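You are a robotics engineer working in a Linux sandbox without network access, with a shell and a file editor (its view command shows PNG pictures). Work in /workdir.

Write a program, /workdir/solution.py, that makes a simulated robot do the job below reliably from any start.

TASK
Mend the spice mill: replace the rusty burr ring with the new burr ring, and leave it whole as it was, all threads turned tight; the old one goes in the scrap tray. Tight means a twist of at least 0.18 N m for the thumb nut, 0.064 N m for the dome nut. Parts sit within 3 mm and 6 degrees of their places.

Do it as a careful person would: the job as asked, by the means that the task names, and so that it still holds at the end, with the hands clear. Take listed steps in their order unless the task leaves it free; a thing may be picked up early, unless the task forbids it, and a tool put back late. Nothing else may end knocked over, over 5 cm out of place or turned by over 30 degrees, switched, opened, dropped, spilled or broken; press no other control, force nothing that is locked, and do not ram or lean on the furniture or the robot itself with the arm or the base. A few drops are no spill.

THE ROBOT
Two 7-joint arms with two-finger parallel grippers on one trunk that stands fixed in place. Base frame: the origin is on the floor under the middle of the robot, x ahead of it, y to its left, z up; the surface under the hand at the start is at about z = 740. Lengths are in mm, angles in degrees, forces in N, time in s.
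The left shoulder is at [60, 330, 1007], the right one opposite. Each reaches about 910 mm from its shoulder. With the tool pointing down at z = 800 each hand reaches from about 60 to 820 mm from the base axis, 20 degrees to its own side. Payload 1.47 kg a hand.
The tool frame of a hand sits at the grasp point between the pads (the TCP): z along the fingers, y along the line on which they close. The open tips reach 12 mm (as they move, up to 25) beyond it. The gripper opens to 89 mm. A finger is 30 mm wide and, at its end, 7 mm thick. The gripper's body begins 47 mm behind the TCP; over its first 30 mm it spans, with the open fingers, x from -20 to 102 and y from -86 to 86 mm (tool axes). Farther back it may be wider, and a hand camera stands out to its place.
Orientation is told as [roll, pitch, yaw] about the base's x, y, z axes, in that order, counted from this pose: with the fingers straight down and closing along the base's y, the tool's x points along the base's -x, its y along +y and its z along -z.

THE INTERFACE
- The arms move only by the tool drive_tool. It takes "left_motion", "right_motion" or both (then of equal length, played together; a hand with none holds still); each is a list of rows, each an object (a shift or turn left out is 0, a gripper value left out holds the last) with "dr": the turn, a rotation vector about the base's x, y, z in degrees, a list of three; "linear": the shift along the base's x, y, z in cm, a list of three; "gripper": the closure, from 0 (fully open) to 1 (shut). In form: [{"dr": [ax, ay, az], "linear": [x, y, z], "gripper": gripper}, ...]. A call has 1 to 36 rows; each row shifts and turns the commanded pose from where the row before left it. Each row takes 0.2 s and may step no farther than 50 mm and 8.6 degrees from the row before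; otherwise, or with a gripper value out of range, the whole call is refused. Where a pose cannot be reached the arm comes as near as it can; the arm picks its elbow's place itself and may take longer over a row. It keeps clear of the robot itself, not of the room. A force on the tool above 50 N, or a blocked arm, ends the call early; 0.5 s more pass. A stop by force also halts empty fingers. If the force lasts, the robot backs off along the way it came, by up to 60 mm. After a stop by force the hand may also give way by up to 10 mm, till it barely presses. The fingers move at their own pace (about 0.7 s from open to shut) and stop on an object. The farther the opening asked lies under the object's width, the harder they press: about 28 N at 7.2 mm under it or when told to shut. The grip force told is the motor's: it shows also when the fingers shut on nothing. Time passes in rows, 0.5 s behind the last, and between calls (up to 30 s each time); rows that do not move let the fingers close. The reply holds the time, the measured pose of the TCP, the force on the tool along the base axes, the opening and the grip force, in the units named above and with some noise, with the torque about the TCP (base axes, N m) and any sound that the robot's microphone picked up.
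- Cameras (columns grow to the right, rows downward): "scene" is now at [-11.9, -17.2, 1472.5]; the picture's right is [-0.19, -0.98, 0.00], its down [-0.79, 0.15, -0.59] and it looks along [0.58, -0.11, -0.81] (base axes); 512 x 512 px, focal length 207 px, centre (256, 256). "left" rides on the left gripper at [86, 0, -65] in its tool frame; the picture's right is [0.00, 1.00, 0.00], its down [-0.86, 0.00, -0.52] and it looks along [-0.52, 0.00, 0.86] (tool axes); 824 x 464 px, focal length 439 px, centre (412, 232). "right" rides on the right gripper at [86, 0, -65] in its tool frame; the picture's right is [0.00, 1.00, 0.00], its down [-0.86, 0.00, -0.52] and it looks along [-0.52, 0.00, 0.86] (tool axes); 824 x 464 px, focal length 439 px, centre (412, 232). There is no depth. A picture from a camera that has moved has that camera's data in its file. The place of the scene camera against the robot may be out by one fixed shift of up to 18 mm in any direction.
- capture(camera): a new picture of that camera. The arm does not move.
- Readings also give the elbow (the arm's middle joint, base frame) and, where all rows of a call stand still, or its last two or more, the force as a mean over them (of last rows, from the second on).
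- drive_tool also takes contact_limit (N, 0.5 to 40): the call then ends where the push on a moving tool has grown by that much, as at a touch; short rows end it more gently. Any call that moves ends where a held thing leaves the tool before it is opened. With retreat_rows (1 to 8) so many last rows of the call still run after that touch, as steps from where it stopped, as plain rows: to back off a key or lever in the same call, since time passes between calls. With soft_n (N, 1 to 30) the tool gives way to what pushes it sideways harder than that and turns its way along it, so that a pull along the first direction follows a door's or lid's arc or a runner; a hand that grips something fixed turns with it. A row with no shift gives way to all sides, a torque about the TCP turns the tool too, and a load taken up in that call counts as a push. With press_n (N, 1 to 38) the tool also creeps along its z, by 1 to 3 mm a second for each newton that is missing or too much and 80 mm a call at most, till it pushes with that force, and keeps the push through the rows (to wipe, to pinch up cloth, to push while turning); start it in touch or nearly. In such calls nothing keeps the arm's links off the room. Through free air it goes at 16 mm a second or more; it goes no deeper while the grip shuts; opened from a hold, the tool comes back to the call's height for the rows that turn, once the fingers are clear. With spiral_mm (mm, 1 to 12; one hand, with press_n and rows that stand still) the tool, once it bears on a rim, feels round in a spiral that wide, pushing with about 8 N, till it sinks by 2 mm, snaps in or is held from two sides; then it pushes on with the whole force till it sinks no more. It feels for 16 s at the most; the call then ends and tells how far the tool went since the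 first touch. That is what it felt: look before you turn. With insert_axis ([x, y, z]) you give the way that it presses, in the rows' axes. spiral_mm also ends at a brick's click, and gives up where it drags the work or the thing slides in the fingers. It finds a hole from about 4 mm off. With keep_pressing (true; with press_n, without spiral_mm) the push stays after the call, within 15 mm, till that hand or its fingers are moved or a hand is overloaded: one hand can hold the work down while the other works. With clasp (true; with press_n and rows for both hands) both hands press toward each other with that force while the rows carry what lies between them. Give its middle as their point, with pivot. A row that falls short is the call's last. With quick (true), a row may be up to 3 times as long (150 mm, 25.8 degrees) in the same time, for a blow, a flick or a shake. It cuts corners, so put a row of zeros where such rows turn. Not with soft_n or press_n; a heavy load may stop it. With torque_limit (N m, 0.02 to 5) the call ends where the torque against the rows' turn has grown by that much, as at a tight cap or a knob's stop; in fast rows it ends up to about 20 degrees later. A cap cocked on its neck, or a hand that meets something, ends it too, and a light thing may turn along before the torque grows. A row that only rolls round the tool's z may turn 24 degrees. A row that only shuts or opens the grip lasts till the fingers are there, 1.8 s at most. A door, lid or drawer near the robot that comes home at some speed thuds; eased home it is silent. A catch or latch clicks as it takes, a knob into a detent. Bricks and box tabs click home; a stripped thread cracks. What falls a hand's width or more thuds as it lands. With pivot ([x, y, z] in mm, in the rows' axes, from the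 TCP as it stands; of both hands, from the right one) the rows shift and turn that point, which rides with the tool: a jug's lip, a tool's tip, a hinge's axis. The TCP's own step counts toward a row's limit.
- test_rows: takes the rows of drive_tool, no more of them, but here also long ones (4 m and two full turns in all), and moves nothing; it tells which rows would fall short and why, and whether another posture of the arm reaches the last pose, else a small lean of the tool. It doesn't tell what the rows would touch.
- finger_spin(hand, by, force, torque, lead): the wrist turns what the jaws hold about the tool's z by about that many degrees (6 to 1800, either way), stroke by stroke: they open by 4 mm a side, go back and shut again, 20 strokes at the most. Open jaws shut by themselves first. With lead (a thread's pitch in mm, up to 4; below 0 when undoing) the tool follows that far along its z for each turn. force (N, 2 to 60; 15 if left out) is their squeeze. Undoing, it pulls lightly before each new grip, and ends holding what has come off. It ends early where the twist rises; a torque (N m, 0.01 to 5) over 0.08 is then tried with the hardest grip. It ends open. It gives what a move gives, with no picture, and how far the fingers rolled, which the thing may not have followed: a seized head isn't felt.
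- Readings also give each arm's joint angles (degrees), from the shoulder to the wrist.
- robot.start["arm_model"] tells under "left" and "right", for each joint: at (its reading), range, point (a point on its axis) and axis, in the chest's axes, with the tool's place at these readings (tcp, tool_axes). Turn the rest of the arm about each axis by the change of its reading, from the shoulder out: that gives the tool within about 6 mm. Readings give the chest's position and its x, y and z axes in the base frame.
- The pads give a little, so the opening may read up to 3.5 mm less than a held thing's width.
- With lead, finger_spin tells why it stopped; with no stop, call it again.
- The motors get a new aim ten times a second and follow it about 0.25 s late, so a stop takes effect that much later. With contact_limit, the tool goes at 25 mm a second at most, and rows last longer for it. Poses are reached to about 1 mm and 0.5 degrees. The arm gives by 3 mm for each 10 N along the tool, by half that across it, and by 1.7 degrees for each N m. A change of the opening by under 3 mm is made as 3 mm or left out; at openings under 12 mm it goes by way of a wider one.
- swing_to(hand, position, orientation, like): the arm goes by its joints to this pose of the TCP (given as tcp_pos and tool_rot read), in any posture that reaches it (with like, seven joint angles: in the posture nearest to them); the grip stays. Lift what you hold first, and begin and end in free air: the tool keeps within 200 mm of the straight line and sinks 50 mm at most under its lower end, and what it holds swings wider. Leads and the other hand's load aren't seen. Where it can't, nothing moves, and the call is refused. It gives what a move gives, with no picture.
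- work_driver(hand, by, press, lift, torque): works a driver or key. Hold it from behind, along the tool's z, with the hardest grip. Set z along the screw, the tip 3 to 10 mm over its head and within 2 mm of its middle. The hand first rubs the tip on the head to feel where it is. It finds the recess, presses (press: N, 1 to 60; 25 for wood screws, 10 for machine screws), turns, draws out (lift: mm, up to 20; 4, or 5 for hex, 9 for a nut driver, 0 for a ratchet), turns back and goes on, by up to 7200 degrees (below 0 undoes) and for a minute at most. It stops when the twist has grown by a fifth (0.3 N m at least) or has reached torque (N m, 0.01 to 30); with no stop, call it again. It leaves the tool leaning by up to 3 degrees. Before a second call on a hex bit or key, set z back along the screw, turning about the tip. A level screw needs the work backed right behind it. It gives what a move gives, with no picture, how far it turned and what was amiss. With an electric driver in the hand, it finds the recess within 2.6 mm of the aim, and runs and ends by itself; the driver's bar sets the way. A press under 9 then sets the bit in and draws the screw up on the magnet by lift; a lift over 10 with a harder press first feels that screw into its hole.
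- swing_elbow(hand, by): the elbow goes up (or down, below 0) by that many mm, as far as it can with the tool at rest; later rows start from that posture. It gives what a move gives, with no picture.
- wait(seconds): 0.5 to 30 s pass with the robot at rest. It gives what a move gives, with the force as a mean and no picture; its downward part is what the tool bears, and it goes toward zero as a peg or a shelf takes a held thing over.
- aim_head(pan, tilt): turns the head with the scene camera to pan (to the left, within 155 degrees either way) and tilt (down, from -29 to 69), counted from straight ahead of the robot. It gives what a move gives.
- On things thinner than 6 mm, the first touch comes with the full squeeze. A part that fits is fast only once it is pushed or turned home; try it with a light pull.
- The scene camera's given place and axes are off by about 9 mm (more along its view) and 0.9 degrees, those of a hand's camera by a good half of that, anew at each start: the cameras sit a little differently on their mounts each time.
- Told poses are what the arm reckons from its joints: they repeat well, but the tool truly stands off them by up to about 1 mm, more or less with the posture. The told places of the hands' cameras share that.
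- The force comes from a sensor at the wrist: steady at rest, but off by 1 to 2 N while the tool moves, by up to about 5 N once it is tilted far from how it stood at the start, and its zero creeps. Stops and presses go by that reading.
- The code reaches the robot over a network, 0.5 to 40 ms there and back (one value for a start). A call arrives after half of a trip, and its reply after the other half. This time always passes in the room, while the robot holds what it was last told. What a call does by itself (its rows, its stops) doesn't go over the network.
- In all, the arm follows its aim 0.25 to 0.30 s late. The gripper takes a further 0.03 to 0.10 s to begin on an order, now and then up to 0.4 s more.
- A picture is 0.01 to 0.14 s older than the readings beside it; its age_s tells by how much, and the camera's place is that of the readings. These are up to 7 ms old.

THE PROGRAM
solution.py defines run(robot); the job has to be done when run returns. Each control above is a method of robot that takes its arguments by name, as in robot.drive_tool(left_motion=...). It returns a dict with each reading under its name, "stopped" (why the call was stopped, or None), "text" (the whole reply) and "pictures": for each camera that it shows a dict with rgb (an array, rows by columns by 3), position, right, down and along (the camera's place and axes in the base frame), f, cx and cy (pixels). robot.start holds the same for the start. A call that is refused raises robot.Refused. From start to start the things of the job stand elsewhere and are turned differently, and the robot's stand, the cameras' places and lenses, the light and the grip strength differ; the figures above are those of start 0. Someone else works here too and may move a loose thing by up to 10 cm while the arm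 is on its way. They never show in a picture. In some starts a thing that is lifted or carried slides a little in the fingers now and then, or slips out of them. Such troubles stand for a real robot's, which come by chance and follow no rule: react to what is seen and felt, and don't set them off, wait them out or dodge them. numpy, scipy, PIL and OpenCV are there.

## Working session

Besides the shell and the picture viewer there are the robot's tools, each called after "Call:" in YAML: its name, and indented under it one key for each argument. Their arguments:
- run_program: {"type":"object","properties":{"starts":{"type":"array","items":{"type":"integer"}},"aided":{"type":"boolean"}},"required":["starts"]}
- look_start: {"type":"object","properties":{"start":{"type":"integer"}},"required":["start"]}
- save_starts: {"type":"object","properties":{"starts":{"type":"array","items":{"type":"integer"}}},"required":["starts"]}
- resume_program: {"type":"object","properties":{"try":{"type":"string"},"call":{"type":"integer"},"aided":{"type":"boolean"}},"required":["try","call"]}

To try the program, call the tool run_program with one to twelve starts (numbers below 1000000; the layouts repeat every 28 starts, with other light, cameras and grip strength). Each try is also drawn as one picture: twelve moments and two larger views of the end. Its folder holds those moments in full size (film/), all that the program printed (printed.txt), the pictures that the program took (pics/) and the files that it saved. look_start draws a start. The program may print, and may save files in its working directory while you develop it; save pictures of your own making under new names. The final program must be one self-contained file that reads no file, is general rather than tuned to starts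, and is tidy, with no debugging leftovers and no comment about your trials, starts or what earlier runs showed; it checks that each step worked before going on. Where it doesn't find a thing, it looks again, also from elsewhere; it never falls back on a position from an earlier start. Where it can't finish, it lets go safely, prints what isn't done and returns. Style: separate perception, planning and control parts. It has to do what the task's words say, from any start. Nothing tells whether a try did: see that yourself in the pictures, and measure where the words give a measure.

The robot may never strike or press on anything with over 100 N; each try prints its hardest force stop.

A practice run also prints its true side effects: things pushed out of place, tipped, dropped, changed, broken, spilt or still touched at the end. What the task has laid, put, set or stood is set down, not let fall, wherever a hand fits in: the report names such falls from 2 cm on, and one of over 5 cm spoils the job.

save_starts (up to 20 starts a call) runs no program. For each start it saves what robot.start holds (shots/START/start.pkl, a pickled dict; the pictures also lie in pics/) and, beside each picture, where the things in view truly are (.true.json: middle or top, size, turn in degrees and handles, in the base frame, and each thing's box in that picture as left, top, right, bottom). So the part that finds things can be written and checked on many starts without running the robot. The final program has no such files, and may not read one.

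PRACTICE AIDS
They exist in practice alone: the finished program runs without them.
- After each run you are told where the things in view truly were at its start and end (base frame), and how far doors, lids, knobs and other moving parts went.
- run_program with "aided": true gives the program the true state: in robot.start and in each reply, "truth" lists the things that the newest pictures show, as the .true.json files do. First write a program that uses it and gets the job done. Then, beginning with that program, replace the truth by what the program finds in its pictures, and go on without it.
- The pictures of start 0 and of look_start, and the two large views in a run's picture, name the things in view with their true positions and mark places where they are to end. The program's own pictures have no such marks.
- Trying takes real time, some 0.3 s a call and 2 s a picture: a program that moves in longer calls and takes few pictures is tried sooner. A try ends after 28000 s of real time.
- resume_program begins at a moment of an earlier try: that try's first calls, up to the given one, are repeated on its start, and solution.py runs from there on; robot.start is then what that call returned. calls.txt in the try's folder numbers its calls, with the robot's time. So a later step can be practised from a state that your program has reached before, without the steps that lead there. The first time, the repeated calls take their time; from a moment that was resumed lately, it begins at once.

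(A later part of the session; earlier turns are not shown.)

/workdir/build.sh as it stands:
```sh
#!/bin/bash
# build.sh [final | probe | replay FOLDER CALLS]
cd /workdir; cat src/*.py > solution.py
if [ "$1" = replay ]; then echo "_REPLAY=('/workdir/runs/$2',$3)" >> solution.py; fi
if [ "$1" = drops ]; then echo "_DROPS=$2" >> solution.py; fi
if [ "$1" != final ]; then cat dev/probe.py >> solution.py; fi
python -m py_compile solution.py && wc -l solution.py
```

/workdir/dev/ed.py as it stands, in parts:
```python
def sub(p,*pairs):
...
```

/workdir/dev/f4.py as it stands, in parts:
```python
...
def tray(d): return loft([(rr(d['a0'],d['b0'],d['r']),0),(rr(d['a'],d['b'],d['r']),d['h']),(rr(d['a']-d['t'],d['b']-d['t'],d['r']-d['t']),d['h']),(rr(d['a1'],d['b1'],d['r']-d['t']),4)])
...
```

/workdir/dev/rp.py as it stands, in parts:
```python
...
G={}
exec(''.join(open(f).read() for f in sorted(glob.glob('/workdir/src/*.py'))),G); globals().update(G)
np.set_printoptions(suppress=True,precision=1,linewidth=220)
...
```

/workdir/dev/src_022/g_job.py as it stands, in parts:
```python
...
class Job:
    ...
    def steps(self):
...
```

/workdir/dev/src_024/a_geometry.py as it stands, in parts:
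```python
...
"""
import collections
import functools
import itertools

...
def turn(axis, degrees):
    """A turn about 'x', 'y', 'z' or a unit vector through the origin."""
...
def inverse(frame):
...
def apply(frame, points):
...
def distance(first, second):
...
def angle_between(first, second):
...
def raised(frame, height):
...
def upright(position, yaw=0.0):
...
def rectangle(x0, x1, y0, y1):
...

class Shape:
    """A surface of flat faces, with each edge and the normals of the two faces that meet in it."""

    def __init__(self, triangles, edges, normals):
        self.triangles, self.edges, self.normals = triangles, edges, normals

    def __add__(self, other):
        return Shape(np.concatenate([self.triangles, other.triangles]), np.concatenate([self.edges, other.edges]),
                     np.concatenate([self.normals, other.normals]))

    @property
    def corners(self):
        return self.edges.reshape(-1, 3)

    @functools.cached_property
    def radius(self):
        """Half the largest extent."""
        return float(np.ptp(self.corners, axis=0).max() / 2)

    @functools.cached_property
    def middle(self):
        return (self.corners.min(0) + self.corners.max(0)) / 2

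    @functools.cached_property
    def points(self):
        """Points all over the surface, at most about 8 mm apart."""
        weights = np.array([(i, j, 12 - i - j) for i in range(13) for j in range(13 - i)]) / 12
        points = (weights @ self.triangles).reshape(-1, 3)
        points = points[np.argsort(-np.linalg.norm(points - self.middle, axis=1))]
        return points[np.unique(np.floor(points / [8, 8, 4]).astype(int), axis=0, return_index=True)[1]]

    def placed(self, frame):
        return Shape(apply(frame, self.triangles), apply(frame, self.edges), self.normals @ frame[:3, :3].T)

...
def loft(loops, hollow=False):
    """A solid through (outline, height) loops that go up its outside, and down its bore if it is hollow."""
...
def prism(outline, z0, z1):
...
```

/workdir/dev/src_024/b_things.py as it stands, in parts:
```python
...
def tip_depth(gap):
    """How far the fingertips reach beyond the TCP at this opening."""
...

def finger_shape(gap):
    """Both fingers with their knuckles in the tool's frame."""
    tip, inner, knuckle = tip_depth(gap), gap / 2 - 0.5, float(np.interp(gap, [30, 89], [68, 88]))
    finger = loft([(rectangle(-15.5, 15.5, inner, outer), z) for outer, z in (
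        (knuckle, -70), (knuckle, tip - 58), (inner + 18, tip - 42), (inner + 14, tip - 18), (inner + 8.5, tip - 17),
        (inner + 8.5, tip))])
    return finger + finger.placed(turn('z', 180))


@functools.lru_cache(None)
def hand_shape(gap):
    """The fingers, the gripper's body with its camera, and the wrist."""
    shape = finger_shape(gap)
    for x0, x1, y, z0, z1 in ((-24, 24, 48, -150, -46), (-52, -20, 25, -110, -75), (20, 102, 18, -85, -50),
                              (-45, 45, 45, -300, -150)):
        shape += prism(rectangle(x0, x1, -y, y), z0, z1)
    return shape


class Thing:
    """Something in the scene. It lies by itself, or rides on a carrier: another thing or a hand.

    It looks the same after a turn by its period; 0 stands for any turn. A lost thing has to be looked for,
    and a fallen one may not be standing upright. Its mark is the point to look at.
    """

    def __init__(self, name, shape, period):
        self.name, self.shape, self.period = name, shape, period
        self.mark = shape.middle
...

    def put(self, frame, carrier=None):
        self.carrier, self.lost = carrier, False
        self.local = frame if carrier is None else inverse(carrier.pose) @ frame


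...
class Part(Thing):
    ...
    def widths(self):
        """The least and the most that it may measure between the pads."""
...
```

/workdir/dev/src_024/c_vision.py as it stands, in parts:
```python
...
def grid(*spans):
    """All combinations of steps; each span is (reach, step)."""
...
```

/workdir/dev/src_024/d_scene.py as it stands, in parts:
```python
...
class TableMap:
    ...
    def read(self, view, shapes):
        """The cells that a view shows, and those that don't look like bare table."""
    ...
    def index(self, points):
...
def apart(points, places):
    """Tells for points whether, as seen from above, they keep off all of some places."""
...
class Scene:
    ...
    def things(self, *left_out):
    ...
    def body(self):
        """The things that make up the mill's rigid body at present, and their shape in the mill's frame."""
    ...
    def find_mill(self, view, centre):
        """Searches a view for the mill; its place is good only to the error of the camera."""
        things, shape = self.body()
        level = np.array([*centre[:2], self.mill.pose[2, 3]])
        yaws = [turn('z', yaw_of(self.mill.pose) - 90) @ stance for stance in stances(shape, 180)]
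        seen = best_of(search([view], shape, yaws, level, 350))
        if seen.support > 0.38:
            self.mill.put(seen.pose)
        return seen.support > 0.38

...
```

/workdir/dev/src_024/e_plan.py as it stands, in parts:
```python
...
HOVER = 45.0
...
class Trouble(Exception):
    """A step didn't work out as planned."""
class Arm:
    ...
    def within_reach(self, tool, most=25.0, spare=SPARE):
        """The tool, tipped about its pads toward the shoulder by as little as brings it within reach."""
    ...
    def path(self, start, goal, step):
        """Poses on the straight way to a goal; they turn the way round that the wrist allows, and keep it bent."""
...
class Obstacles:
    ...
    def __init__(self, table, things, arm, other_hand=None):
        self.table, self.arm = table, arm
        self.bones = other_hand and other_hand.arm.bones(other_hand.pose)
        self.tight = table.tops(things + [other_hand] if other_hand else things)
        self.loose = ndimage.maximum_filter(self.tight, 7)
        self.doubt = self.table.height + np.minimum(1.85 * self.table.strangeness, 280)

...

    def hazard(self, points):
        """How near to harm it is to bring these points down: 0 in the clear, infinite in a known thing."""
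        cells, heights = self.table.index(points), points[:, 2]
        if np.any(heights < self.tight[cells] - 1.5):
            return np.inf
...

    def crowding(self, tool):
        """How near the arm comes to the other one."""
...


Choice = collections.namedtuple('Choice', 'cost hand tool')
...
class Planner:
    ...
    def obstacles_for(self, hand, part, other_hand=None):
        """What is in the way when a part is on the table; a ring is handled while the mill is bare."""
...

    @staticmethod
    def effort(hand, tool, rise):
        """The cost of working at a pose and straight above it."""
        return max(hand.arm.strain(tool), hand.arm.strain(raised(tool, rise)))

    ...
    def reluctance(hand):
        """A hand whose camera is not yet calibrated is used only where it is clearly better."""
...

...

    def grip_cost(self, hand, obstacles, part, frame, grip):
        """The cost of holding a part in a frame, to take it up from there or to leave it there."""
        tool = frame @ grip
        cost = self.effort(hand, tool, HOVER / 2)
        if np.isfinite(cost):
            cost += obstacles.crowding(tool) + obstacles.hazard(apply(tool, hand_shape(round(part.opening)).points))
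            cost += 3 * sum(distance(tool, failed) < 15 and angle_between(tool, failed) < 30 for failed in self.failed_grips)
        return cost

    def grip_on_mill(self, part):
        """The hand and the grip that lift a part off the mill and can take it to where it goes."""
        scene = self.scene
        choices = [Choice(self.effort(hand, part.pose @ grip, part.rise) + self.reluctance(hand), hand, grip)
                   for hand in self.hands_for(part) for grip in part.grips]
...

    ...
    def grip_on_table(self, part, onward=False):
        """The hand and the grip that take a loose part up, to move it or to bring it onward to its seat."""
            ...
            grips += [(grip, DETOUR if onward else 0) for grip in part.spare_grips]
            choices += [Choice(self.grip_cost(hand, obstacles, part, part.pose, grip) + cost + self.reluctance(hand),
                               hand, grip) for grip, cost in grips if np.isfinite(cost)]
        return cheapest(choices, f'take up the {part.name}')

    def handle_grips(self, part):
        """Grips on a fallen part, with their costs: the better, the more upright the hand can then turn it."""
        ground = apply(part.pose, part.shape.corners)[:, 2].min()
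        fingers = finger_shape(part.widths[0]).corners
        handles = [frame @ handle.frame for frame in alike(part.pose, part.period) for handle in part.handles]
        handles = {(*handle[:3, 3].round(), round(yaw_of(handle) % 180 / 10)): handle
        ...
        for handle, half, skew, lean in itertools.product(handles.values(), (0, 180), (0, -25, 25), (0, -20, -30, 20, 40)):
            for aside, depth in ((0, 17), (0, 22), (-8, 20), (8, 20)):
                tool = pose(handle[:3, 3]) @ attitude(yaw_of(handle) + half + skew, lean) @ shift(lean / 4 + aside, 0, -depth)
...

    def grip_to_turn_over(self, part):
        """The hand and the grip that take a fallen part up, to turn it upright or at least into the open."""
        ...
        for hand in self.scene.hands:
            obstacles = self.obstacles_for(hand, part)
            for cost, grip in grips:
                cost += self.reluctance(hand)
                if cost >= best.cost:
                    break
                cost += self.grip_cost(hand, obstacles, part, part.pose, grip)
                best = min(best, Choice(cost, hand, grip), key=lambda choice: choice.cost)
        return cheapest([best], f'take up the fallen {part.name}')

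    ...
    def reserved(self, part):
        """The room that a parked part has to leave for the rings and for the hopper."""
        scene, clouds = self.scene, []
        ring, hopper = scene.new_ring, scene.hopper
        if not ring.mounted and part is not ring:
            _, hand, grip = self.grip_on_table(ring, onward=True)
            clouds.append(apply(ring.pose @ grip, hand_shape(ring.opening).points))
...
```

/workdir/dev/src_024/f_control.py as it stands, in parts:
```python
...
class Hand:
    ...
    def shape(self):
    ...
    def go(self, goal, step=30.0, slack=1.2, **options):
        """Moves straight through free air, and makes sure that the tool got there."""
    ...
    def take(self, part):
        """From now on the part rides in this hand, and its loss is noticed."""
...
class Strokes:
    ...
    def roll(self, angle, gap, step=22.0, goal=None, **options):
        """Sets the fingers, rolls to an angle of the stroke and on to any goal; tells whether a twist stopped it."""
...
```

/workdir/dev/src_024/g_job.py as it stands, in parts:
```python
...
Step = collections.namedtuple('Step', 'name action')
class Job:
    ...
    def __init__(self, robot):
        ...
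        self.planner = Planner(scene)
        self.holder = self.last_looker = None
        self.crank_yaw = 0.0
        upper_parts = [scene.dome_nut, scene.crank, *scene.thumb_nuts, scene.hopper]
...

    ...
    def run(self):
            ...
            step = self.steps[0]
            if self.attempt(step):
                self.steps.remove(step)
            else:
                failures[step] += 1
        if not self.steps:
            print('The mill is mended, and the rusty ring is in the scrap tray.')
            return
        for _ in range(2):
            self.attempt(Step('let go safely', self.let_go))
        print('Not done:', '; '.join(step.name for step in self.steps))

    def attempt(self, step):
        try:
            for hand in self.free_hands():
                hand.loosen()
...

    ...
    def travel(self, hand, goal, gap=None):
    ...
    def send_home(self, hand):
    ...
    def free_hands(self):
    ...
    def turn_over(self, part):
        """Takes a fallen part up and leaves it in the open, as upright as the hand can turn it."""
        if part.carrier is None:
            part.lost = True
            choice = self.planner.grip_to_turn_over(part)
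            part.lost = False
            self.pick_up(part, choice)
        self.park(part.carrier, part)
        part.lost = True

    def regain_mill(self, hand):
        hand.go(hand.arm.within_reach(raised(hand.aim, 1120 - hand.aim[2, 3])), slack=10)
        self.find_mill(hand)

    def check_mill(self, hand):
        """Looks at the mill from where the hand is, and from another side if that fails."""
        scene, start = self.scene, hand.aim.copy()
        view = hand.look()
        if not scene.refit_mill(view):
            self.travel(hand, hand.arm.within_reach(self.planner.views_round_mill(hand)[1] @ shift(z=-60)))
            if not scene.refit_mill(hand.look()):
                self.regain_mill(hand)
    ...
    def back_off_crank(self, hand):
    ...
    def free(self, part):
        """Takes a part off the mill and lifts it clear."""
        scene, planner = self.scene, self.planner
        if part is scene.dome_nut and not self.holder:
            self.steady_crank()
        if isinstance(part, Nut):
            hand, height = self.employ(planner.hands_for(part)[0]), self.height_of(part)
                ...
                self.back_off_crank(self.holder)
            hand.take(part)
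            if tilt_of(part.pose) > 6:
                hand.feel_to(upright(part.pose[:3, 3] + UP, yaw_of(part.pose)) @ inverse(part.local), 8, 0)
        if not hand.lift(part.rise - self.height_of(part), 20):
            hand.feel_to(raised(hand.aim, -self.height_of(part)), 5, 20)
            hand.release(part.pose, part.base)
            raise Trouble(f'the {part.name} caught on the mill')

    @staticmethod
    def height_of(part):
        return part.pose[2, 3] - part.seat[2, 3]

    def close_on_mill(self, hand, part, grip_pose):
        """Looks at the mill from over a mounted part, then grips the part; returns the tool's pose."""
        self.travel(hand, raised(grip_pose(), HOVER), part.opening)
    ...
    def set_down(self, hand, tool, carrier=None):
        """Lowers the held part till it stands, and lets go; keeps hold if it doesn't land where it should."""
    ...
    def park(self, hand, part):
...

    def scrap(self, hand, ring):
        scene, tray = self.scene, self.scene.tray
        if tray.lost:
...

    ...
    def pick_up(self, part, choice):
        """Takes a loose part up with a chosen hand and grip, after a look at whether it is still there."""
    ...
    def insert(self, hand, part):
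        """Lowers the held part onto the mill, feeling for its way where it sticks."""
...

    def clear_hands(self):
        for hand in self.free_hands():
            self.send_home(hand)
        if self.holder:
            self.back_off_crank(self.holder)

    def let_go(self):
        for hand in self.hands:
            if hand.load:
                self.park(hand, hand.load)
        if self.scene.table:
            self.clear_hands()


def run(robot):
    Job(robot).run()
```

```bash
cd /workdir; cat > /tmp/e.py <<'EOF'
import sys; sys.path.insert(0,'dev')
from ed import sub
sub('src/b_things.py',
("""class Thing:
""","""@functools.lru_cache(None)
def gripping_room(gap):
    \"\"\"Points on the hand and between its fingertips: only the part that it takes may be there.\"\"\"
    tip = tip_depth(gap)
    between = prism(rectangle(-15.5, 15.5, -gap / 2, gap / 2), tip - 24, tip)
    return np.concatenate([hand_shape(gap).points, between.points])


class Thing:
"""))
sub('src/e_plan.py',
("obstacles.hazard(apply(tool, hand_shape(round(part.opening)).points))","obstacles.hazard(apply(tool, gripping_room(round(part.opening))))"),
("((0, 17), (0, 22), (-8, 20), (8, 20))","((0, 17), (0, 22), (-8, 20), (8, 20), (-12, 20), (12, 20))"))
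sub('src/d_scene.py',("""        things, shape = self.body()
        level = np.array""","""        _, shape = self.body()
        level = np.array"""))
EOF
python /tmp/e.py; cd dev; (python t24.py 0 26 0 5 > /tmp/a.txt 2>&1 &  python t24.py 1 2 9 22 > /tmp/b.txt 2>&1; wait); cat /tmp/a.txt /tmp/b.txt | grep -v " ok "
```

```text
26 [-230. -115.] 180 thumb nut 16 PINCH c16.7 l lean 30 0s
26 [ -46. -125.] 0 new burr ring 17 PINCH c6.1 l lean 0 1s
0 [ -95. -129.] 0 crank 16 PINCH c1.1 l lean 20 0s
0 [105.  42.] 180 dome nut 15 NONE 1s
0 [ 17. -95.] 0 spice mill 15 NONE 2s
5 [-160.  -50.] 0 new burr ring 15 NONE 1s
Counter({'ok': 18, 'PINCH': 3, 'NONE': 3})
2 [ 51. -96.] 90 spice mill 16 NONE 1s
2 [-124.   11.] 180 thumb nut 15 NONE 1s
2 [ 31. -97.] 90 new burr ring 14 NONE 0s
2 [-158.    7.] 180 thumb nut 15 PINCH c11.6 l lean 30 0s
9 [ 82. -95.] 0 spice mill 15 NONE 1s
9 [-191.   50.] 180 thumb nut 13 PINCH c12.6 l lean 30 0s
22 [-103.  -58.] 180 scrap tray 16 NONE 1s
22 [-79.  94.] 0 spice mill 14 PINCH c2.4 l lean 0 0s
22 [-96. -11.] 180 spice mill 16 NONE 1s
Counter({'ok': 15, 'NONE': 6, 'PINCH': 3})
```

```bash
cd /workdir; cp dev/src_024/b_things.py src/; cat > /tmp/e.py <<'EOF'
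import sys; sys.path.insert(0,'dev')
from ed import sub
sub('src/a_geometry.py',
("""class Shape:
""","""def lattice(parts):
    \"\"\"The weights of a triangle's corners for points that cut each of its sides into so many parts.\"\"\"
    return np.array([(i, j, parts - i - j) for i in range(parts + 1) for j in range(parts + 1 - i)]) / parts


def thinned(points, cell):
    \"\"\"The first of the points in each cell of a size.\"\"\"
    return points[np.unique(np.floor(points / cell).astype(int), axis=0, return_index=True)[1]]


class Shape:
"""),
(("        weights = np.array([(i, j, 12","    def placed(self"),
"""        points = (lattice(12) @ self.triangles).reshape(-1, 3)
        return thinned(points[np.argsort(-np.linalg.norm(points - self.middle, axis=1))], [8, 8, 4])

    @functools.cached_property
    def skin(self):
        \"\"\"Points all over the surface, at most about 3 mm apart.\"\"\"
        sides = np.linalg.norm(self.triangles - np.roll(self.triangles, 1, 1), axis=2)
        parts = np.ceil(sides.max(1) / 2.5).astype(int)
        return thinned(np.concatenate([(lattice(n) @ self.triangles[parts == n]).reshape(-1, 3) for n in set(parts)]), 1.0)

"""))
sub('src/b_things.py',
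(("def finger_shape(gap):","@functools.lru_cache(None)\ndef hand_shape"),
"""def finger_profile(gap):
    \"\"\"A finger's outer side as (y, z) in the tool's frame, from its knuckle to its tip.\"\"\"
    tip, inner, knuckle = tip_depth(gap), gap / 2 - 0.5, float(np.interp(gap, [30, 89], [68, 88]))
    return np.array([(knuckle, -70), (knuckle, tip - 58), (inner + 18, tip - 42), (inner + 14, tip - 18),
                     (inner + 8.5, tip - 17), (inner + 8.5, tip)])


def finger_shape(gap):
    \"\"\"Both fingers with their knuckles in the tool's frame.\"\"\"
    finger = loft([(rectangle(-15.5, 15.5, gap / 2 - 0.5, outer), z) for outer, z in finger_profile(gap)])
    return finger + finger.placed(turn('z', 180))


def room_for_fingers(points, gap):
    \"\"\"How far points in the tool's frame keep, at the least, from the fingers and from the space between them.\"\"\"
    (x, y, z), (outer, depth) = points.T, finger_profile(gap).T
    return np.max([np.abs(x) - 15.5, np.abs(y) - np.interp(z, depth, outer), z - depth[-1]], 0).min(initial=np.inf)


"""))
sub('src/e_plan.py',
("        self.table, self.arm = table, arm\n","        self.table, self.things, self.arm = table, things, arm\n"),
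(("    def hazard(self, points):","    def crowding(self"),
"""    def hazard(self, points, measured=np.False_):
        \"\"\"How near to harm it is to bring these points down: 0 in the clear, infinite in a known thing.

        Points whose room has been measured exactly may come closer than the map can tell.
        \"\"\"
        cells, heights = self.table.index(points), points[:, 2]
        within = heights < self.tight[cells] - 1.5
        if np.any(within & ~measured):
            return np.inf
        close = (heights < self.loose[cells]) & (self.loose[cells] > self.table.height)
        return max(np.max(self.doubt[cells] - heights), 0) / 14 + 0.6 * close.any() + 3 * within.any()

    def close_by(self, part):
        \"\"\"Points on the things that stand close round a loose part, above the ground that it lies on.\"\"\"
        points = np.concatenate([apply(thing.pose, thing.shape.skin) for thing in self.things])
        near = np.linalg.norm(points - part.centre, axis=1) < part.shape.radius + 80
        return points[near & (points[:, 2] > part.ground + 2.5)]

"""),
(("    def grip_cost(self","    def grip_on_mill"),
"""    def grip_cost(self, hand, obstacles, part, frame, grip, close_by=None):
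        \"\"\"The cost of holding a part in a frame, to take it up from there or to leave it there.

        None of the points close by may be where the fingers come down, or between them.
        \"\"\"
        tool, body, measured = frame @ grip, hand_shape(round(part.opening)).points, np.False_
        cost = self.effort(hand, tool, HOVER / 2)
        if np.isfinite(cost) and close_by is not None:
            room = room_for_fingers(apply(inverse(tool), close_by), part.opening)
            cost += max(4 - room, 0) if room > 1 else np.inf
            measured = body[:, 2] > -25
        if np.isfinite(cost):
            cost += obstacles.crowding(tool) + obstacles.hazard(apply(tool, body), measured)
            cost += 3 * sum(distance(tool, failed) < 15 and angle_between(tool, failed) < 30 for failed in self.failed_grips)
        return cost

"""),
("""            choices += [Choice(self.grip_cost(hand, obstacles, part, part.pose, grip) + cost + self.reluctance(hand),
                               hand, grip) for grip, cost in grips if np.isfinite(cost)]
""","""            close_by = obstacles.close_by(part)
            choices += [Choice(self.grip_cost(hand, obstacles, part, part.pose, grip, close_by) + cost + self.reluctance(hand),
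                               hand, grip) for grip, cost in grips if np.isfinite(cost)]
"""),
("""        ground = apply(part.pose, part.shape.corners)[:, 2].min()
        fingers = finger_shape(part.widths[0]).corners
""","""        ground, fingers = part.ground, finger_shape(part.widths[0]).corners
"""),
("""            obstacles = self.obstacles_for(hand, part)
            for cost, grip in grips:
""","""            obstacles = self.obstacles_for(hand, part)
            close_by = obstacles.close_by(part)
            for cost, grip in grips:
"""),
("                cost += self.grip_cost(hand, obstacles, part, part.pose, grip)\n","                cost += self.grip_cost(hand, obstacles, part, part.pose, grip, close_by)\n"))
sub('src/b_things.py',
("""    def put(self, frame, carrier=None):
""","""    @property
    def ground(self):
        \"\"\"The height of its lowest point.\"\"\"
        return apply(self.pose, self.shape.corners)[:, 2].min()

    def put(self, frame, carrier=None):
"""))
EOF
python /tmp/e.py; grep -n "gripping_room" src/*; cd dev; (python t24.py 0 26 0 5 > /tmp/a.txt 2>&1 &  python t24.py 1 2 9 22 > /tmp/b.txt 2>&1; wait); cat /tmp/a.txt /tmp/b.txt
```

```text
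26 [-230. -115.] 180 thumb nut 16 NONE 1s
26 [-125.  -14.] 90 scrap tray 17 ok c13.4 l lean 30 0s
26 [-90. -94.] 0 spice mill 18 ok c4.5 l lean 30 1s
26 [-201.   26.] 180 scrap tray 18 ok c13.2 l lean 30 0s
26 [  26. -146.] 180 new burr ring 15 ok c18.0 r lean 20 1s
26 [79. 97.] 90 spice mill 17 ok c14.4 l lean 0 0s
26 [ -46. -125.] 0 new burr ring 17 ok c8.1 r lean 40 2s
26 [-168.   12.] 180 scrap tray 18 ok c13.7 l lean 30 0s
0 [-174.  -41.] 180 scrap tray 18 ok c13.7 l lean 30 0s
0 [-84.  96.] 90 spice mill 16 ok c14.0 l lean 20 0s
0 [ -95. -129.] 0 crank 16 ok c3.3 l lean 40 1s
0 [105.  42.] 180 dome nut 15 ok c18.7 l lean 30 1s
0 [-95. -19.] 180 spice mill 15 ok c12.8 l lean 30 0s
0 [98. 80.] 90 spice mill 18 ok c10.8 l lean 20 0s
0 [ 17. -95.] 0 spice mill 15 ok c19.0 r lean 40 2s
0 [-97.  25.] 180 spice mill 17 ok c12.0 l lean 30 0s
5 [108. -77.] 180 thumb nut 15 ok c25.9 r lean 30 2s
5 [-51. -96.] 90 spice mill 16 ok c5.0 l lean 20 0s
5 [-160.  -50.] 0 new burr ring 15 NONE 2s
5 [-120.  110.] 180 crank 15 ok c14.9 l lean 20 0s
5 [ 52. -98.] 180 spice mill 18 ok c16.4 l lean 30 1s
5 [-101.  -12.] 90 new burr ring 18 ok c6.5 r lean 20 0s
5 [-192.  -47.] 0 scrap tray 18 ok c8.3 l lean 20 1s
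5 [-208.   56.] 180 crank 15 ok c15.1 l lean 20 0s
Counter({'ok': 22, 'NONE': 2})
2 [-225.   -2.] 180 scrap tray 17 ok c13.2 l lean 30 0s
2 [ 51. -96.] 90 spice mill 16 ok c14.2 l lean 20 0s
2 [66. 98.] 0 spice mill 18 ok c2.4 l lean 20 0s
2 [-105.  -24.] 180 scrap tray 16 ok c14.2 l lean 30 0s
2 [-124.   11.] 180 thumb nut 15 ok c20.7 l lean 30 1s
2 [ 31. -97.] 90 new burr ring 14 NONE 1s
2 [130. -77.] 0 crank 16 ok c2.5 l lean 0 1s
2 [-158.    7.] 180 thumb nut 15 ok c22.3 l lean 20 1s
9 [-205.   18.] 180 scrap tray 15 ok c14.0 l lean 30 0s
9 [ -8. -95.] 90 spice mill 15 ok c10.5 l lean 0 0s
9 [ -56. -140.] 0 crank 16 ok c2.5 l lean 40 0s
9 [ 61. 109.] 180 dome nut 16 ok c15.9 l lean 30 0s
9 [-97.  22.] 180 spice mill 17 ok c12.1 l lean 30 0s
9 [29. 93.] 90 spice mill 13 ok c15.8 l lean 0 0s
9 [ 82. -95.] 0 spice mill 15 ok c11.6 r lean 40 2s
9 [-191.   50.] 180 thumb nut 13 ok c13.8 l lean 30 0s
22 [-103.  -58.] 180 scrap tray 16 ok c18.6 l lean 30 1s
22 [-122.   44.] 90 thumb nut 17 ok c3.5 l lean 30 0s
22 [-66.  94.] 0 spice mill 14 ok c3.1 l lean 20 0s
22 [94. 50.] 180 spice mill 14 ok c13.4 l lean 30 0s
22 [96. 61.] 180 spice mill 16 ok c12.2 l lean 30 0s
22 [-161. -101.] 90 scrap tray 14 ok c14.5 l lean 30 0s
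22 [-79.  94.] 0 spice mill 14 ok c3.1 l lean 20 0s
22 [-96. -11.] 180 spice mill 16 NONE 2s
Counter({'ok': 22, 'NONE': 2})
```

```bash
cd /workdir; cat > /tmp/e.py <<'EOF'
import sys; sys.path.insert(0,'dev')
from ed import sub
sub('src/e_plan.py',
("""    @staticmethod
    def most_upright(grip):
""","""    def neighbour_to_move(self, part):
        \"\"\"The nearest standing part that crowds a fallen one and can be taken up, with a hand and grip for it.\"\"\"
        scene = self.scene
        gaps = {other: np.linalg.norm(apply(other.pose, other.shape.points) - part.centre, axis=1).min()
                for other in scene.things(part, scene.old_ring) if other in scene.parts and not (other.carrier or other.fallen)}
        for other in sorted(gaps, key=gaps.get):
            with contextlib.suppress(Trouble):
                if gaps[other] < part.shape.radius + 45:
                    return other, self.grip_on_table(other)
        raise Trouble(f'found no way to get at the fallen {part.name}')

    @staticmethod
    def most_upright(grip):
"""),
("""        \"\"\"The room that a parked part has to leave for the rings and for the hopper.\"\"\"
        scene, clouds = self.scene, []
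        ring, hopper = scene.new_ring, scene.hopper
        if not ring.mounted and part is not ring:
""","""        \"\"\"The room that a parked part has to leave round fallen parts, for the rings and for the hopper.\"\"\"
        scene = self.scene
        ring, hopper = scene.new_ring, scene.hopper
        clouds = [other.centre + grid((64, 8), (64, 8), (0, 1)) for other in scene.things(part)
                  if other.fallen and not other.carrier]
        if not (ring.mounted or ring.fallen) and part is not ring:
"""))
sub('src/a_geometry.py',("import collections\n","import collections\nimport contextlib\n"))
sub('src/g_job.py',
("        self.holder = self.last_looker = None\n","        self.holder = self.last_looker = self.picked_up_at = None\n"),
(("            if self.attempt(step):\n","    def attempt(self"),
"""            if self.attempt(step):
                self.steps.remove(step)
                continue
            failures[step] += 1
            if failures[step] % 3 == 0:
                self.attempt(Step('start the step afresh', self.put_back))
        if not self.steps:
            print('The mill is mended, and the rusty ring is in the scrap tray.')
            return
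        for action in (self.park_loads, self.park_loads, self.put_back, self.clear_hands):
            self.attempt(Step('let go safely', action))
        print('Not done:', '; '.join(step.name for step in self.steps))

"""),
(("        if part.carrier is None:\n            part.lost = True\n","    def regain_mill"),
"""        if part.carrier is None:
            try:
                choice = self.planner.grip_to_turn_over(part)
            except Trouble:
                return self.make_room(part)
            self.pick_up(part, choice)
        self.park(part.carrier, part)
        part.lost = True

    def make_room(self, part):
        \"\"\"Moves a neighbour away from a fallen part that can't be got at; that part is then looked at anew.\"\"\"
        try:
            neighbour, choice = self.planner.neighbour_to_move(part)
            self.pick_up(neighbour, choice)
            self.park(choice.hand, neighbour)
        finally:
            part.lost = True

"""),
("""        hand.take(part)
        hand.go(hand.arm.within_reach(raised(tool, HOVER / 2)), 8, slack=3)
""","""        hand.take(part)
        self.picked_up_at = tool
        hand.go(hand.arm.within_reach(raised(tool, HOVER / 2)), 8, slack=3)

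    def put_back(self):
        \"\"\"Returns a part to where it was picked up; it is then looked at anew, and taken in another way.\"\"\"
        for hand in self.hands:
            if hand.load and self.picked_up_at is not None:
                part, tool = hand.load, self.picked_up_at
                self.travel(hand, raised(tool, HOVER))
                if self.set_down(hand, tool):
                    self.planner.failed_grips.append(tool)
                    part.lost = part.fallen = True
"""),
("""        scene, planner = self.scene, self.planner
        if part is scene.dome_nut and not self.holder:
""","""        scene, planner = self.scene, self.planner
        self.picked_up_at = None
        if part is scene.dome_nut and not self.holder:
"""),
(("    def clear_hands(self):","\n\ndef run(robot)"),
"""    def clear_hands(self):
        for hand in self.free_hands() if self.scene.table else []:
            self.send_home(hand)
        if self.holder:
            self.back_off_crank(self.holder)

    def park_loads(self):
        for hand in self.hands:
            if hand.load:
                self.park(hand, hand.load)
"""))
EOF
python /tmp/e.py; ./build.sh probe; sed -n '/def recover/,/def regain_mill/p' src/g_job.py
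```

```text
2598 solution.py
    def recover(self, part):
        """Finds a part that has fallen or was moved, and stands it upright."""
        for _ in range(16):
            if not (part.lost or part.fallen):
                return
            if self.holder:
                self.back_off_crank(self.holder)
                self.scene.crank.fallen = True
            if part.lost or part.mounted:
                self.search_for(self.employ(self.hands[0]), part, part.centre)
            else:
                self.turn_over(part)
        raise Trouble(f'the {part.name} could not be stood upright')

    def turn_over(self, part):
        """Takes a fallen part up and leaves it in the open, as upright as the hand can turn it."""
        if part.carrier is None:
            try:
                choice = self.planner.grip_to_turn_over(part)
            except Trouble:
                return self.make_room(part)
            self.pick_up(part, choice)
        self.park(part.carrier, part)
        part.lost = True

    def make_room(self, part):
        """Moves a neighbour away from a fallen part that can't be got at; that part is then looked at anew."""
        try:
            neighbour, choice = self.planner.neighbour_to_move(part)
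            self.pick_up(neighbour, choice)
            self.park(choice.hand, neighbour)
        finally:
            part.lost = True

    def regain_mill(self, hand):
```

```bash
cd /workdir; cat > /tmp/e.py <<'EOF'
import sys; sys.path.insert(0,'dev')
from ed import sub
sub('src/g_job.py',
("""        for action in (self.park_loads, self.park_loads, self.put_back, self.clear_hands):
            self.attempt(Step('let go safely', action))
""","""        if self.scene.table:
            for action in (self.park_loads, self.park_loads, self.put_back, self.clear_hands):
                self.attempt(Step('let go safely', action))
"""),
("self.free_hands() if self.scene.table else []:","self.free_hands():"),
("""    def park_loads(self):
        for hand in self.hands:
            if hand.load:
                self.park(hand, hand.load)
""",""),
("""            self.back_off_crank(self.holder)



def run""","""            self.back_off_crank(self.holder)


def run"""),
("""    def scrap(self, hand, ring):
""","""    def park_loads(self, kept=None):
        for hand in self.hands:
            if hand.load not in (None, kept):
                self.park(hand, hand.load)

    def scrap(self, hand, ring):
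"""),
("""stands it upright.\"\"\"
        for _ in range(16):
""","""stands it upright.\"\"\"
        self.park_loads(part)
        for _ in range(16):
"""))
EOF
python /tmp/e.py; ./build.sh probe; tail -20 src/g_job.py; cd dev; python t12.py > /tmp/new12.txt 2>&1; cut -c1-260 /tmp/new12.txt | grep -i "trouble\|error\|SPARE"; wc -l /tmp/new12.txt; grep -n "def lib" -A6 off.py
```

```text
2600 solution.py
            part.lost = part.fallen = True
            raise Trouble(f'the {part.name} was not seen on its seat')
        askew = part is scene.hopper and abs(wrap(yaw_of(seen.pose) - yaw_of(part.seat), part.period)) > 3.5
        if askew or seen.pose[2, 3] - part.seat[2, 3] > 2.8:
            part.put(seen.pose, part.base)
            raise Trouble(f'the {part.name} does not sit in its place')
        if part is scene.new_ring:
            scene.refit_spindle(view)

    # ---- the end

    def clear_hands(self):
        for hand in self.free_hands():
            self.send_home(hand)
        if self.holder:
            self.back_off_crank(self.holder)


def run(robot):
    Job(robot).run()
6 m[605.  20.] r[216.  54.]|Wl hold0.0|do l [128.  72.] y-150 c0.9|cr l [ -56. -136.] y30 c0.1|th l [120. 120.] y-249 c0.2|th l [ -80. -120.] y51 c0.6|ho l [-168.   64.] y-180 c0.0|old l y90 c0.4 tray y71|new l y-164 c0.2 L40|ho0.0|TROUBLE found no way to take
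28 /tmp/new12.txt
```

```bash
cd /workdir/dev; cat off.py | head -20; mkdir -p /tmp/old; sed 's#/workdir/src#/workdir/dev/src_024#' off.py > /tmp/old/off.py; cp t12.py /tmp/old/; (cd /tmp/old; PYTHONPATH=/workdir/dev python t12.py > /tmp/old12.txt 2>&1); diff <(sed 's/|[0-9]*s$//' /tmp/old12.txt) <(sed 's/|[0-9]*s$//' /tmp/new12.txt) | cut -c1-330
```

```text
from geo import *
import time,os
g=lib('a','b','c'); globals().update(g)
def view_of(r,cam,st=None):
    h=list(r['pictures'])[0]; st=st or r['state']
    v=View(r['pictures'][h],cam,st[h+'_tcp_pos'],st[h+'_finger_gap']); v.truth=r.get('truth'); v.state=st; v.hand=h; v.rgb=np.asarray(r['pictures'][h]['rgb'])
    return v
def load(f,cam): return view_of(pickle.load(open(f,'rb')),cam)
def vec(T): return np.r_[T[:3,3],Rotation.from_matrix(T[:3,:3]).as_rotvec(degrees=True)]
def truth(v,name): return [t for t in v.truth if name in t['name'] and 'centre' in t]
def calibrated(s):
    cam=Camera(); cam.error,F=np.load(f'/workdir/dev/cal{s}.npy'); return cam,F
def pic(s,n,cam): return load(f'/workdir/runs/016_start{s}/{n}.pkl',cam)
STARTS=(13,10,23,41,38,51,12,24)
BODY=BOX+HOPPER+THUMB_NUT.placed(shift(52,52,4))+THUMB_NUT.placed(shift(-52,-52,4))
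TOP=DOME_NUT.placed(shift(0,0,79))+CRANK.placed(shift(0,0,72.3))
1,11c1,28
< Traceback (most recent call last):
<   File "/tmp/old/t12.py", line 1, in <module>
<     from off import *
<   File "/tmp/old/off.py", line 3, in <module>
<     g=lib('a','b','c'); globals().update(g)
<   File "/workdir/dev/geo.py", line 7, in lib
<     f=glob.glob('/workdir/src/%s_*.py'%p)[0]; exec(compile(open(f).read(),f,'exec'),g)
<                                               ~~~~^^^^^^^^^^^^^^^^^^^^^^^^^^^^^^^^^^^^
<   File "/workdir/src/a_geometry.py", line 11, in <module>
<     import cv2
< ModuleNotFoundError: No module named 'cv2'
---
> 0 m[555. -30.] r[173. -19.]|Wl hold0.6|do l [128.  56.] y-156 c0.3|cr l [ -56. -136.] y30 c0.1|th l [136. 104.] y81 c0.0|th l [120.   8.] y-189 c1.4|ho l [-168.   24.] y-180 c0.0|old l y90 c0.2 tray y60|new l y-237 c1.1 L40|ho0.0|th1.4|th0.0|cr0.1|do0.4
> 1 m[555.  20.] r[262.  15.]|Wl hold0.3|do l [128.  40.] y-152 c0.0|cr l [-120. -120.] y-180 c0.0|th l [128.  -8.] y-159 c1.1|th l [144.  88.] y81 c0.0|ho r [ 168. -104.] y-180 c0.9|old l y90 c0.6 tray y-125|new l y-236 c0.3 L48|ho0.9|th0.0|th1.1|cr0.0|do0.2
> 2 m[555. 170.] r[  26. -134.]|Wl hold0.0|do l [128. 104.] y-138 c0.0|cr l [ 128. -104.] y-150 c0.0|th l [-144.   32.] y-129 c0.4|th l [-168.   72.] y-249 c0.5|ho l [160.   0.] y-180 c0.0|old l y90 c0.8 tray y60|new l y-141 c2.2 L40|ho0.0|th0.5|th0.5|cr0.0|do0.0
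> 3 m[605.  20.] r[133.  49.]|Wl hold0.0|do l [112. 120.] y-270 c0.0|cr l [-152.   96.] y-150 c0.2|th l [ -32. -136.] y-219 c0.8|th l [   8. -112.] y-249 c1.0|ho l [-144. -128.] y-165 c0.0|old l y90 c0.6 tray y-107|new l y-180 c4.6 L14|ledge [-40.  40.   0.] l y90 c0.2 L48|ho0.0|th5.5|th2.3|cr0.2|do0.0
> 4 m[655. -30.] r[157. -42.]|Wr hold0.0|do r [  72. -136.] y-123 c0.1|cr r [  -8. -136.] y-210 c0.7|th l [ -96. -128.] y21 c0.6|th l [-80. 120.] y81 c0.6|ho r [-176.   80.] y-180 c0.0|old l y90 c0.2 tray y56|new r y-195 c4.5 L29|ledge [-40.  40.   0.] l y90 c0.0 L48|ho0.9|th0.6|th1.0|cr0.7|do0.1
> 5 m[605. 170.] r[-143.  -14.]|Wl hold0.0|do l [112. 120.] y-256 c0.0|cr l [-152.   64.] y-150 c0.3|th l [128. -56.] y-159 c0.7|th l [ -64. -128.] y51 c0.0|ho l [152.  32.] y-180 c0.9|old l y-150 c0.6 tray y56|new l y-109 c1.2 L40|ho0.9|th0.0|th0.7|cr0.3|do0.0
> 6 m[605.  20.] r[216.  54.]|Wl hold0.0|do l [128.  72.] y-150 c0.9|cr l [ -56. -136.] y30 c0.1|th l [120. 120.] y-249 c0.2|th l [ -80. -120.] y51 c0.6|ho l [-168.   64.] y-180 c0.0|old l y90 c0.4 tray y71|new l y-164 c0.2 L40|ho0.0|TROUBLE found no way to take up the thumb nut
> 7 m[605. -30.] r[222. -39.]|Wl hold0.3|do l [112. 112.] y-153 c0.6|cr l [ -72. -128.] y30 c0.0|th l [-192. -136.] y-129 c0.0|th l [-144. -136.] y21 c0.6|ho l [-160.   88.] y-180 c0.0|old l y90 c0.4 tray y-124|new r y-121 c3.1 L40|ho0.6|th0.6|th0.0|cr0.0|do0.6
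> 8 m[655. 170.] r[170. -90.]|Wl hold0.1|do l [104. 120.] y-255 c0.5|cr l [ -72. -128.] y30 c0.0|th l [-168. -136.] y-99 c0.0|th l [   0. -136.] y-219 c0.8|ho l [-160.   88.] y-180 c0.0|old l y90 c0.6 tray y64|new l y-162 c0.2 L40|ho0.0|th2.9|th0.0|cr0.0|do1.2
> 9 m[555.  20.] r[ 127. -101.]|Wl hold0.3|do l [ 80. 128.] y-242 c0.0|cr l [-120. -128.] y-180 c0.0|th l [-176.   72.] y-99 c0.3|th l [-128.   72.] y-249 c0.8|ho l [160.  40.] y-180 c0.9|old l y90 c1.1 tray y57|new l y-226 c4.1 L14|ledge [-40.  40.   0.] l y90 c0.5 L48|ho0.9|th0.8|th0.3|cr0.0|do0.0
> 10 m[605. 170.] r[163. -42.]|Wl hold0.0|do l [128.  40.] y-166 c0.0|cr l [  72. -128.] y-210 c0.2|th l [ -80. -136.] y21 c0.0|th l [136.  96.] y81 c0.0|ho l [-168.   56.] y-180 c0.0|old l y-150 c0.6 tray y78|new l y-219 c4.0 L14|ledge [-40.  40.   0.] l y90 c0.5 L48|ho0.0|th0.0|th0.0|cr0.2|do1.7
> 11 m[655. -30.] r[138. 123.]|Wr hold0.0|do r [  72. -136.] y-123 c0.1|cr r [  -8. -136.] y-210 c0.7|th l [ -72. -128.] y-159 c1.4|th l [-80. 120.] y81 c0.6|ho r [-176.   64.] y-180 c0.0|old l y90 c0.5 tray y86|new l y-215 c3.8 L40|ho0.9|th0.6|th1.6|cr0.7|do0.1
> 12 m[605. 120.] r[156.  30.]|Wl hold0.0|do l [120. 104.] y-141 c0.0|cr l [-120. -128.] y-180 c0.0|th l [120. -40.] y-189 c0.8|th l [  48. -128.] y-219 c0.6|ho l [-152.   96.] y-180 c0.0|old l y90 c0.6 tray y-109|new l y-261 c0.6 L40|ho0.0|th1.2|th0.8|cr0.0|do0.0
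> 13 m[555.  20.] r[191. -68.]|Wl hold0.3|do l [128.  40.] y-152 c0.0|cr l [144.  -0.] y-150 c1.6|th l [144.  88.] y-99 c0.0|th l [ -56. -128.] y51 c0.8|ho l [-168.   32.] y-180 c0.0|old l y90 c0.4 tray y60|new l y-163 c0.1 L40|ho0.0|th0.6|th0.0|cr1.6|do0.2
> 14 m[605.  20.] r[158.  11.]|Wl hold0.0|do l [128.  88.] y-120 c0.8|cr l [ -72. -128.] y30 c0.0|th l [   0. -136.] y-219 c1.4|th l [ 88. 128.] y-249 c0.0|ho l [-168.   80.] y-180 c0.0|old l y90 c0.3 tray y-140|new l y-178 c4.1 L21|ledge [-40.  40.   0.] l y90 c0.2 L48|ho0.0|th0.2|th3.5|cr0.0|do0.8
> 15 m[505. 170.] r[212.  64.]|Wl hold0.0|do l [144.  32.] y-140 c0.0|cr l [  56. -136.] y-210 c0.1|th l [-144.   56.] y-129 c0.7|th l [ -88. -128.] y21 c0.2|ho l [176. -64.] y-180 c0.0|old l y90 c1.0 tray y-132|new l y-238 c0.4 L40|ho0.0|th0.2|th1.3|cr0.1|do0.4
> 16 m[705. 170.] r[155.  25.]|Wl hold0.3|do l [ 40. 128.] y-224 c1.1|cr l [ -56. -136.] y30 c0.1|th l [ -80. -120.] y51 c0.6|th l [-80. 120.] y81 c0.6|ho l [-176.   48.] y-180 c0.0|old l y90 c0.3 tray y71|new l y-209 c5.2 L29|ledge [-40.  40.   0.] l y90 c0.0 L48|ho0.9|th0.6|th11.3SPARE|cr0.1|do4.8
> 17 m[605. 120.] r[  4. 152.]|Wl hold0.0|do l [128.  88.] y-111 c0.0|cr l [136.  32.] y-180 c0.9|th l [128. -32.] y-159 c1.0|th l [  48. -128.] y-219 c0.6|ho l [-168.   72.] y-180 c0.0|old l y90 c0.5 tray y-149|new l y89 c4.0 L0|ledge [-40.  40.   0.] l y90 c0.4 L48|ho0.0|th1.2|th1.0|cr0.9|do0.4
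> 18 m[655. 120.] r[-147.  -22.]|Wl hold0.1|do l [104. 120.] y-259 c0.6|cr l [ -56. -136.] y30 c0.1|th l [-216.    0.] y-159 c0.2|th l [  24. -136.] y-219 c1.6|ho l [-160.   88.] y-180 c0.0|old l y90 c0.3 tray y60|new l y-111 c0.4 L40|ho0.0|th3.7|th0.2|cr0.1|do0.9
> 19 m[655. -30.] r[-207.   -2.]|Wr hold0.0|do r [  72. -136.] y-123 c0.1|cr r [-136.   24.] y-0 c0.5|th l [-136.  -16.] y21 c0.6|th l [ -88. -128.] y21 c0.6|ho r [-152.  112.] y-180 c0.0|old l y90 c0.1 tray y56|new r y-60 c0.4 L40|ho0.9|th0.6|th1.0|cr0.5|do0.1
> 20 m[555.  20.] r[ 138. -111.]|Wl hold0.3|do l [112. 120.] y88 c0.0|cr l [-120. -128.] y-180 c0.0|th l [-160.   72.] y-99 c0.3|th l [   0. -136.] y-219 c0.8|ho l [160.  32.] y-180 c1.0|old l y90 c0.6 tray y-110|new l y-250 c0.8 L40|ho1.0|th2.3|th0.3|cr0.0|do0.0
> 21 m[555. 120.] r[ 127. -128.]|Wl hold0.0|do l [144. -56.] y37 c0.3|cr l [-144.   40.] y30 c0.4|th l [ -88. -128.] y21 c0.0|th l [  56. -136.] y-219 c0.0|ho l [168.  40.] y-180 c0.2|old l y-150 c0.7 tray y51|new l y-256 c0.7 L40|ho0.2|th0.6|th0.0|cr0.4|do2.6
> 22 m[505.  70.] r[168. -99.]|Wl hold0.1|do l [128.  96.] y-120 c0.0|cr l [  72. -128.] y-210 c0.0|th l [-144.   64.] y-129 c0.4|th l [ -88. -128.] y21 c0.0|ho l [160.   8.] y-180 c0.0|old l y90 c0.8 tray y-129|new l y-171 c0.9 L40|ho0.0|th0.0|th0.4|cr0.0|do0.0
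> 23 m[605. 120.] r[150.   2.]|Wl hold0.0|do l [128.  88.] y-111 c0.0|cr l [ -72. -128.] y30 c0.0|th l [-176. -128.] y-99 c0.0|th l [  48. -128.] y-219 c0.6|ho l [-152.   96.] y-180 c0.0|old l y90 c0.6 tray y-124|new l y-167 c4.0 L14|ledge [-40.  40.   0.] l y90 c0.4 L48|ho0.0|th1.2|th0.0|cr0.0|do0.4
> 24 m[555. 120.] r[237. -19.]|Wl hold0.0|do l [152.  -8.] y-113 c0.0|cr l [128. -72.] y-240 c0.3|th l [-120. -128.] y-99 c0.0|th l [  80. -128.] y-219 c0.0|ho l [160.  80.] y-180 c0.0|old l y-150 c0.7 tray y-121|new l y-144 c0.1 L40|ho0.0|th0.0|th0.0|cr0.3|do1.5
> 25 m[555. 170.] r[155.  70.]|Wl hold0.0|do l [104. 120.] y-258 c0.0|cr l [-152.   48.] y-120 c0.4|th l [  64. -136.] y-129 c0.0|th l [ -64. -128.] y21 c0.6|ho l [168. -64.] y-180 c0.6|old l y90 c0.9 tray y79|new l y-98 c0.7 L40|ho0.6|th0.6|th0.6|cr0.4|do0.0
> 26 m[655.  70.] r[  -6. -125.]|Wl hold0.0|do l [104. 120.] y-264 c0.9|cr l [ -80. -136.] y-210 c0.7|th l [-224. -144.] y-129 c0.0|th l [-48. 128.] y51 c0.8|ho l [-160.   80.] y-180 c0.0|old l y90 c0.9 tray y60|new l y-135 c2.7 L40|ho0.5|th4.1|th0.0|cr0.7|do0.9
> 27 m[555.  20.] r[223.   9.]|Wl hold0.3|do l [128.  40.] y-152 c0.0|cr l [ -72. -128.] y30 c0.0|th l [128. -24.] y-159 c0.7|th l [144.  88.] y81 c0.0|ho l [-168.   80.] y-180 c0.0|old l y90 c0.5 tray y60|new l y-169 c0.3 L40|ho0.0|th0.0|th0.7|cr0.0|do0.2
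```

```bash
cd /workdir; cat > /tmp/e.py <<'EOF'
import sys; sys.path.insert(0,'dev')
from ed import sub
sub('src/e_plan.py',
("        self.table, self.things, self.arm = table, things, arm\n","        self.table, self.things, self.arm = table, things, arm\n        self.nearby = {}\n"),
(("    def close_by(self, part):","    def crowding(self"),
"""    @functools.cached_property
    def skin(self):
        return np.concatenate([apply(thing.pose, thing.shape.skin) for thing in self.things])

    def room(self, part, frame, tool):
        \"\"\"How far other things, but for the ground, keep from the fingers and from between them at a part in a frame.\"\"\"
        corners = apply(frame, part.shape.corners)
        place = (*corners.mean(0)[:2].round(), corners[:, 2].min().round(1))
        if place not in self.nearby:
            offsets = self.skin - place
            self.nearby[place] = self.skin[(np.abs(offsets).max(1) < 2 * part.shape.radius + 50) & (offsets[:, 2] > 2.5)]
        return room_for_fingers(apply(inverse(tool), self.nearby[place]), part.opening)

"""),
(("    def grip_cost(self","    def grip_on_mill"),
"""    def grip_cost(self, hand, obstacles, part, frame, grip):
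        \"\"\"The cost of holding a part in a frame, to take it up from there or to leave it there.\"\"\"
        tool, body = frame @ grip, hand_shape(round(part.opening)).points
        cost = self.effort(hand, tool, HOVER / 2)
        if np.isfinite(cost):
            cost += obstacles.crowding(tool) + obstacles.hazard(apply(tool, body), measured=body[:, 2] > -25)
            cost += 3 * sum(distance(tool, failed) < 15 and angle_between(tool, failed) < 30 for failed in self.failed_grips)
        if np.isfinite(cost):
            room = obstacles.room(part, frame, tool)
            cost += 0.6 * max(6 - room, 0) if room > 1 else np.inf
        return cost

"""),
("""            close_by = obstacles.close_by(part)
            choices += [Choice(self.grip_cost(hand, obstacles, part, part.pose, grip, close_by) + cost + self.reluctance(hand),
""","""            choices += [Choice(self.grip_cost(hand, obstacles, part, part.pose, grip) + cost + self.reluctance(hand),
"""),
("""            close_by = obstacles.close_by(part)
            for cost, grip in grips:
""","""            for cost, grip in grips:
"""),
("part.pose, grip, close_by)\n","part.pose, grip)\n"),
("""        ground, fingers = part.ground, finger_shape(part.widths[0]).corners
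""","""        ground = apply(part.pose, part.shape.corners)[:, 2].min()
        fingers = finger_shape(part.widths[0]).corners
"""))
sub('src/b_things.py',
("""    @property
    def ground(self):
        \"\"\"The height of its lowest point.\"\"\"
        return apply(self.pose, self.shape.corners)[:, 2].min()

""",""))
EOF
python /tmp/e.py; cd dev; sed -i "s#glob.glob('/workdir/src/%s_\*.py'%p)#glob.glob(__import__('os').environ.get('SRC','/workdir/src')+'/%s_*.py'%p)#" geo.py; (SRC=/workdir/dev/src_024 python t12.py > /tmp/old12.txt 2>&1 & python t12.py > /tmp/new12.txt 2>&1; wait); python - <<'EOF'
o=open('/tmp/old12.txt').read().split('\n'); n=open('/tmp/new12.txt').read().split('\n')
for a,b in zip(o,n):
    A,B=a.split('|'),b.split('|')
    print(A[0][:3],[(x,y) for x,y in zip(A[1:-1],B[1:-1]) if x!=y], A[-1],B[-1], '' if len(A)==len(B) else 'LEN '+b)
EOF
```

```text
0 m [] 6s 9s 
1 m [] 12s 18s 
2 m [] 6s 9s 
3 m [('th l [ -32. -136.] y-219 c0.8', 'th l [ -40. -120.] y51 c0.6'), ('th5.1SPARE', 'th1.1'), ('th2.3', 'th0.8')] 12s 15s 
4 m [('th0.6', 'th1.6')] 4s 7s 
5 m [] 13s 19s 
6 m [('th l [ -80. -120.] y51 c0.6', 'th l [  32. -112.] y-249 c1.6'), ('th0.6', 'th1.7')] 6s 7s 
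7 m [('th l [-144. -136.] y21 c0.6', 'th l [-152. -136.] y21 c0.6')] 6s 7s 
8 m [('th l [   0. -136.] y-219 c0.8', 'th l [  48. -128.] y-219 c1.2'), ('th2.9', 'th1.9')] 10s 10s 
9 m [] 11s 17s 
10  [] 5s 11s 
11  [('th l [ -72. -128.] y-159 c1.4', 'th l [ -72. -136.] y-159 c1.6'), ('th0.6', 'th1.6'), ('th1.6', 'th4.5')] 4s 7s 
12  [('new l y-261 c0.6 L40', 'new l y-261 c0.7 L40')] 6s 10s 
13  [] 5s 12s 
14  [('th l [   0. -136.] y-219 c1.4', 'th l [  24. -112.] y-249 c1.4'), ('th3.5', 'th1.5')] 5s 9s 
15  [] 3s 7s 
16  [('do l [ 40. 128.] y-224 c1.1', 'do l [ 56. 120.] y-134 c2.5'), ('th l [ -80. -120.] y51 c0.6', 'th l [ -96. -104.] y21 c0.8'), ('th0.6', 'th1.3'), ('th0.6', 'th1.9'), ('do4.8', 'do5.1')] 6s 9s 
17  [] 9s 15s 
18  [('th l [  24. -136.] y-219 c1.6', 'th l [  32. -112.] y-249 c1.3')] 7s 8s 
19  [('th l [-136.  -16.] y21 c0.6', 'th l [-144.  -16.] y-99 c0.6')] 6s 7s 
20  [('th l [   0. -136.] y-219 c0.8', 'th l [  48. -128.] y-219 c1.0'), ('new l y-250 c0.8 L40', 'new l y-250 c1.0 L40'), ('th0.6', 'th1.6')] 12s 13s 
21  [] 6s 8s 
22  [] 6s 7s 
23  [] 8s 8s 
24  [] 6s 7s 
25  [('th l [ -64. -128.] y21 c0.6', 'th l [ -72. -128.] y21 c0.6'), ('new l y-98 c0.7 L40', 'new l y-98 c2.2 L40')] 13s 15s 
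26  [('th l [-48. 128.] y51 c0.8', 'th l [-48. 128.] y51 c1.6')] 6s 7s 
27  [] 4s 7s 
 []   
```

```bash
cd /workdir/dev; (python t24.py 0 26 0 5 > /tmp/a.txt 2>&1 &  python t24.py 1 2 9 22 > /tmp/b.txt 2>&1; wait); cat /tmp/a.txt /tmp/b.txt | grep -v " ok "; cd ..; ./build.sh probe
```

```text
26 [-230. -115.] 180 thumb nut 16 NONE 1s
5 [-160.  -50.] 0 new burr ring 15 NONE 1s
Counter({'ok': 22, 'NONE': 2})
2 [ 31. -97.] 90 new burr ring 14 NONE 0s
22 [-96. -11.] 180 spice mill 16 NONE 1s
Counter({'ok': 22, 'NONE': 2})
2598 solution.py
```

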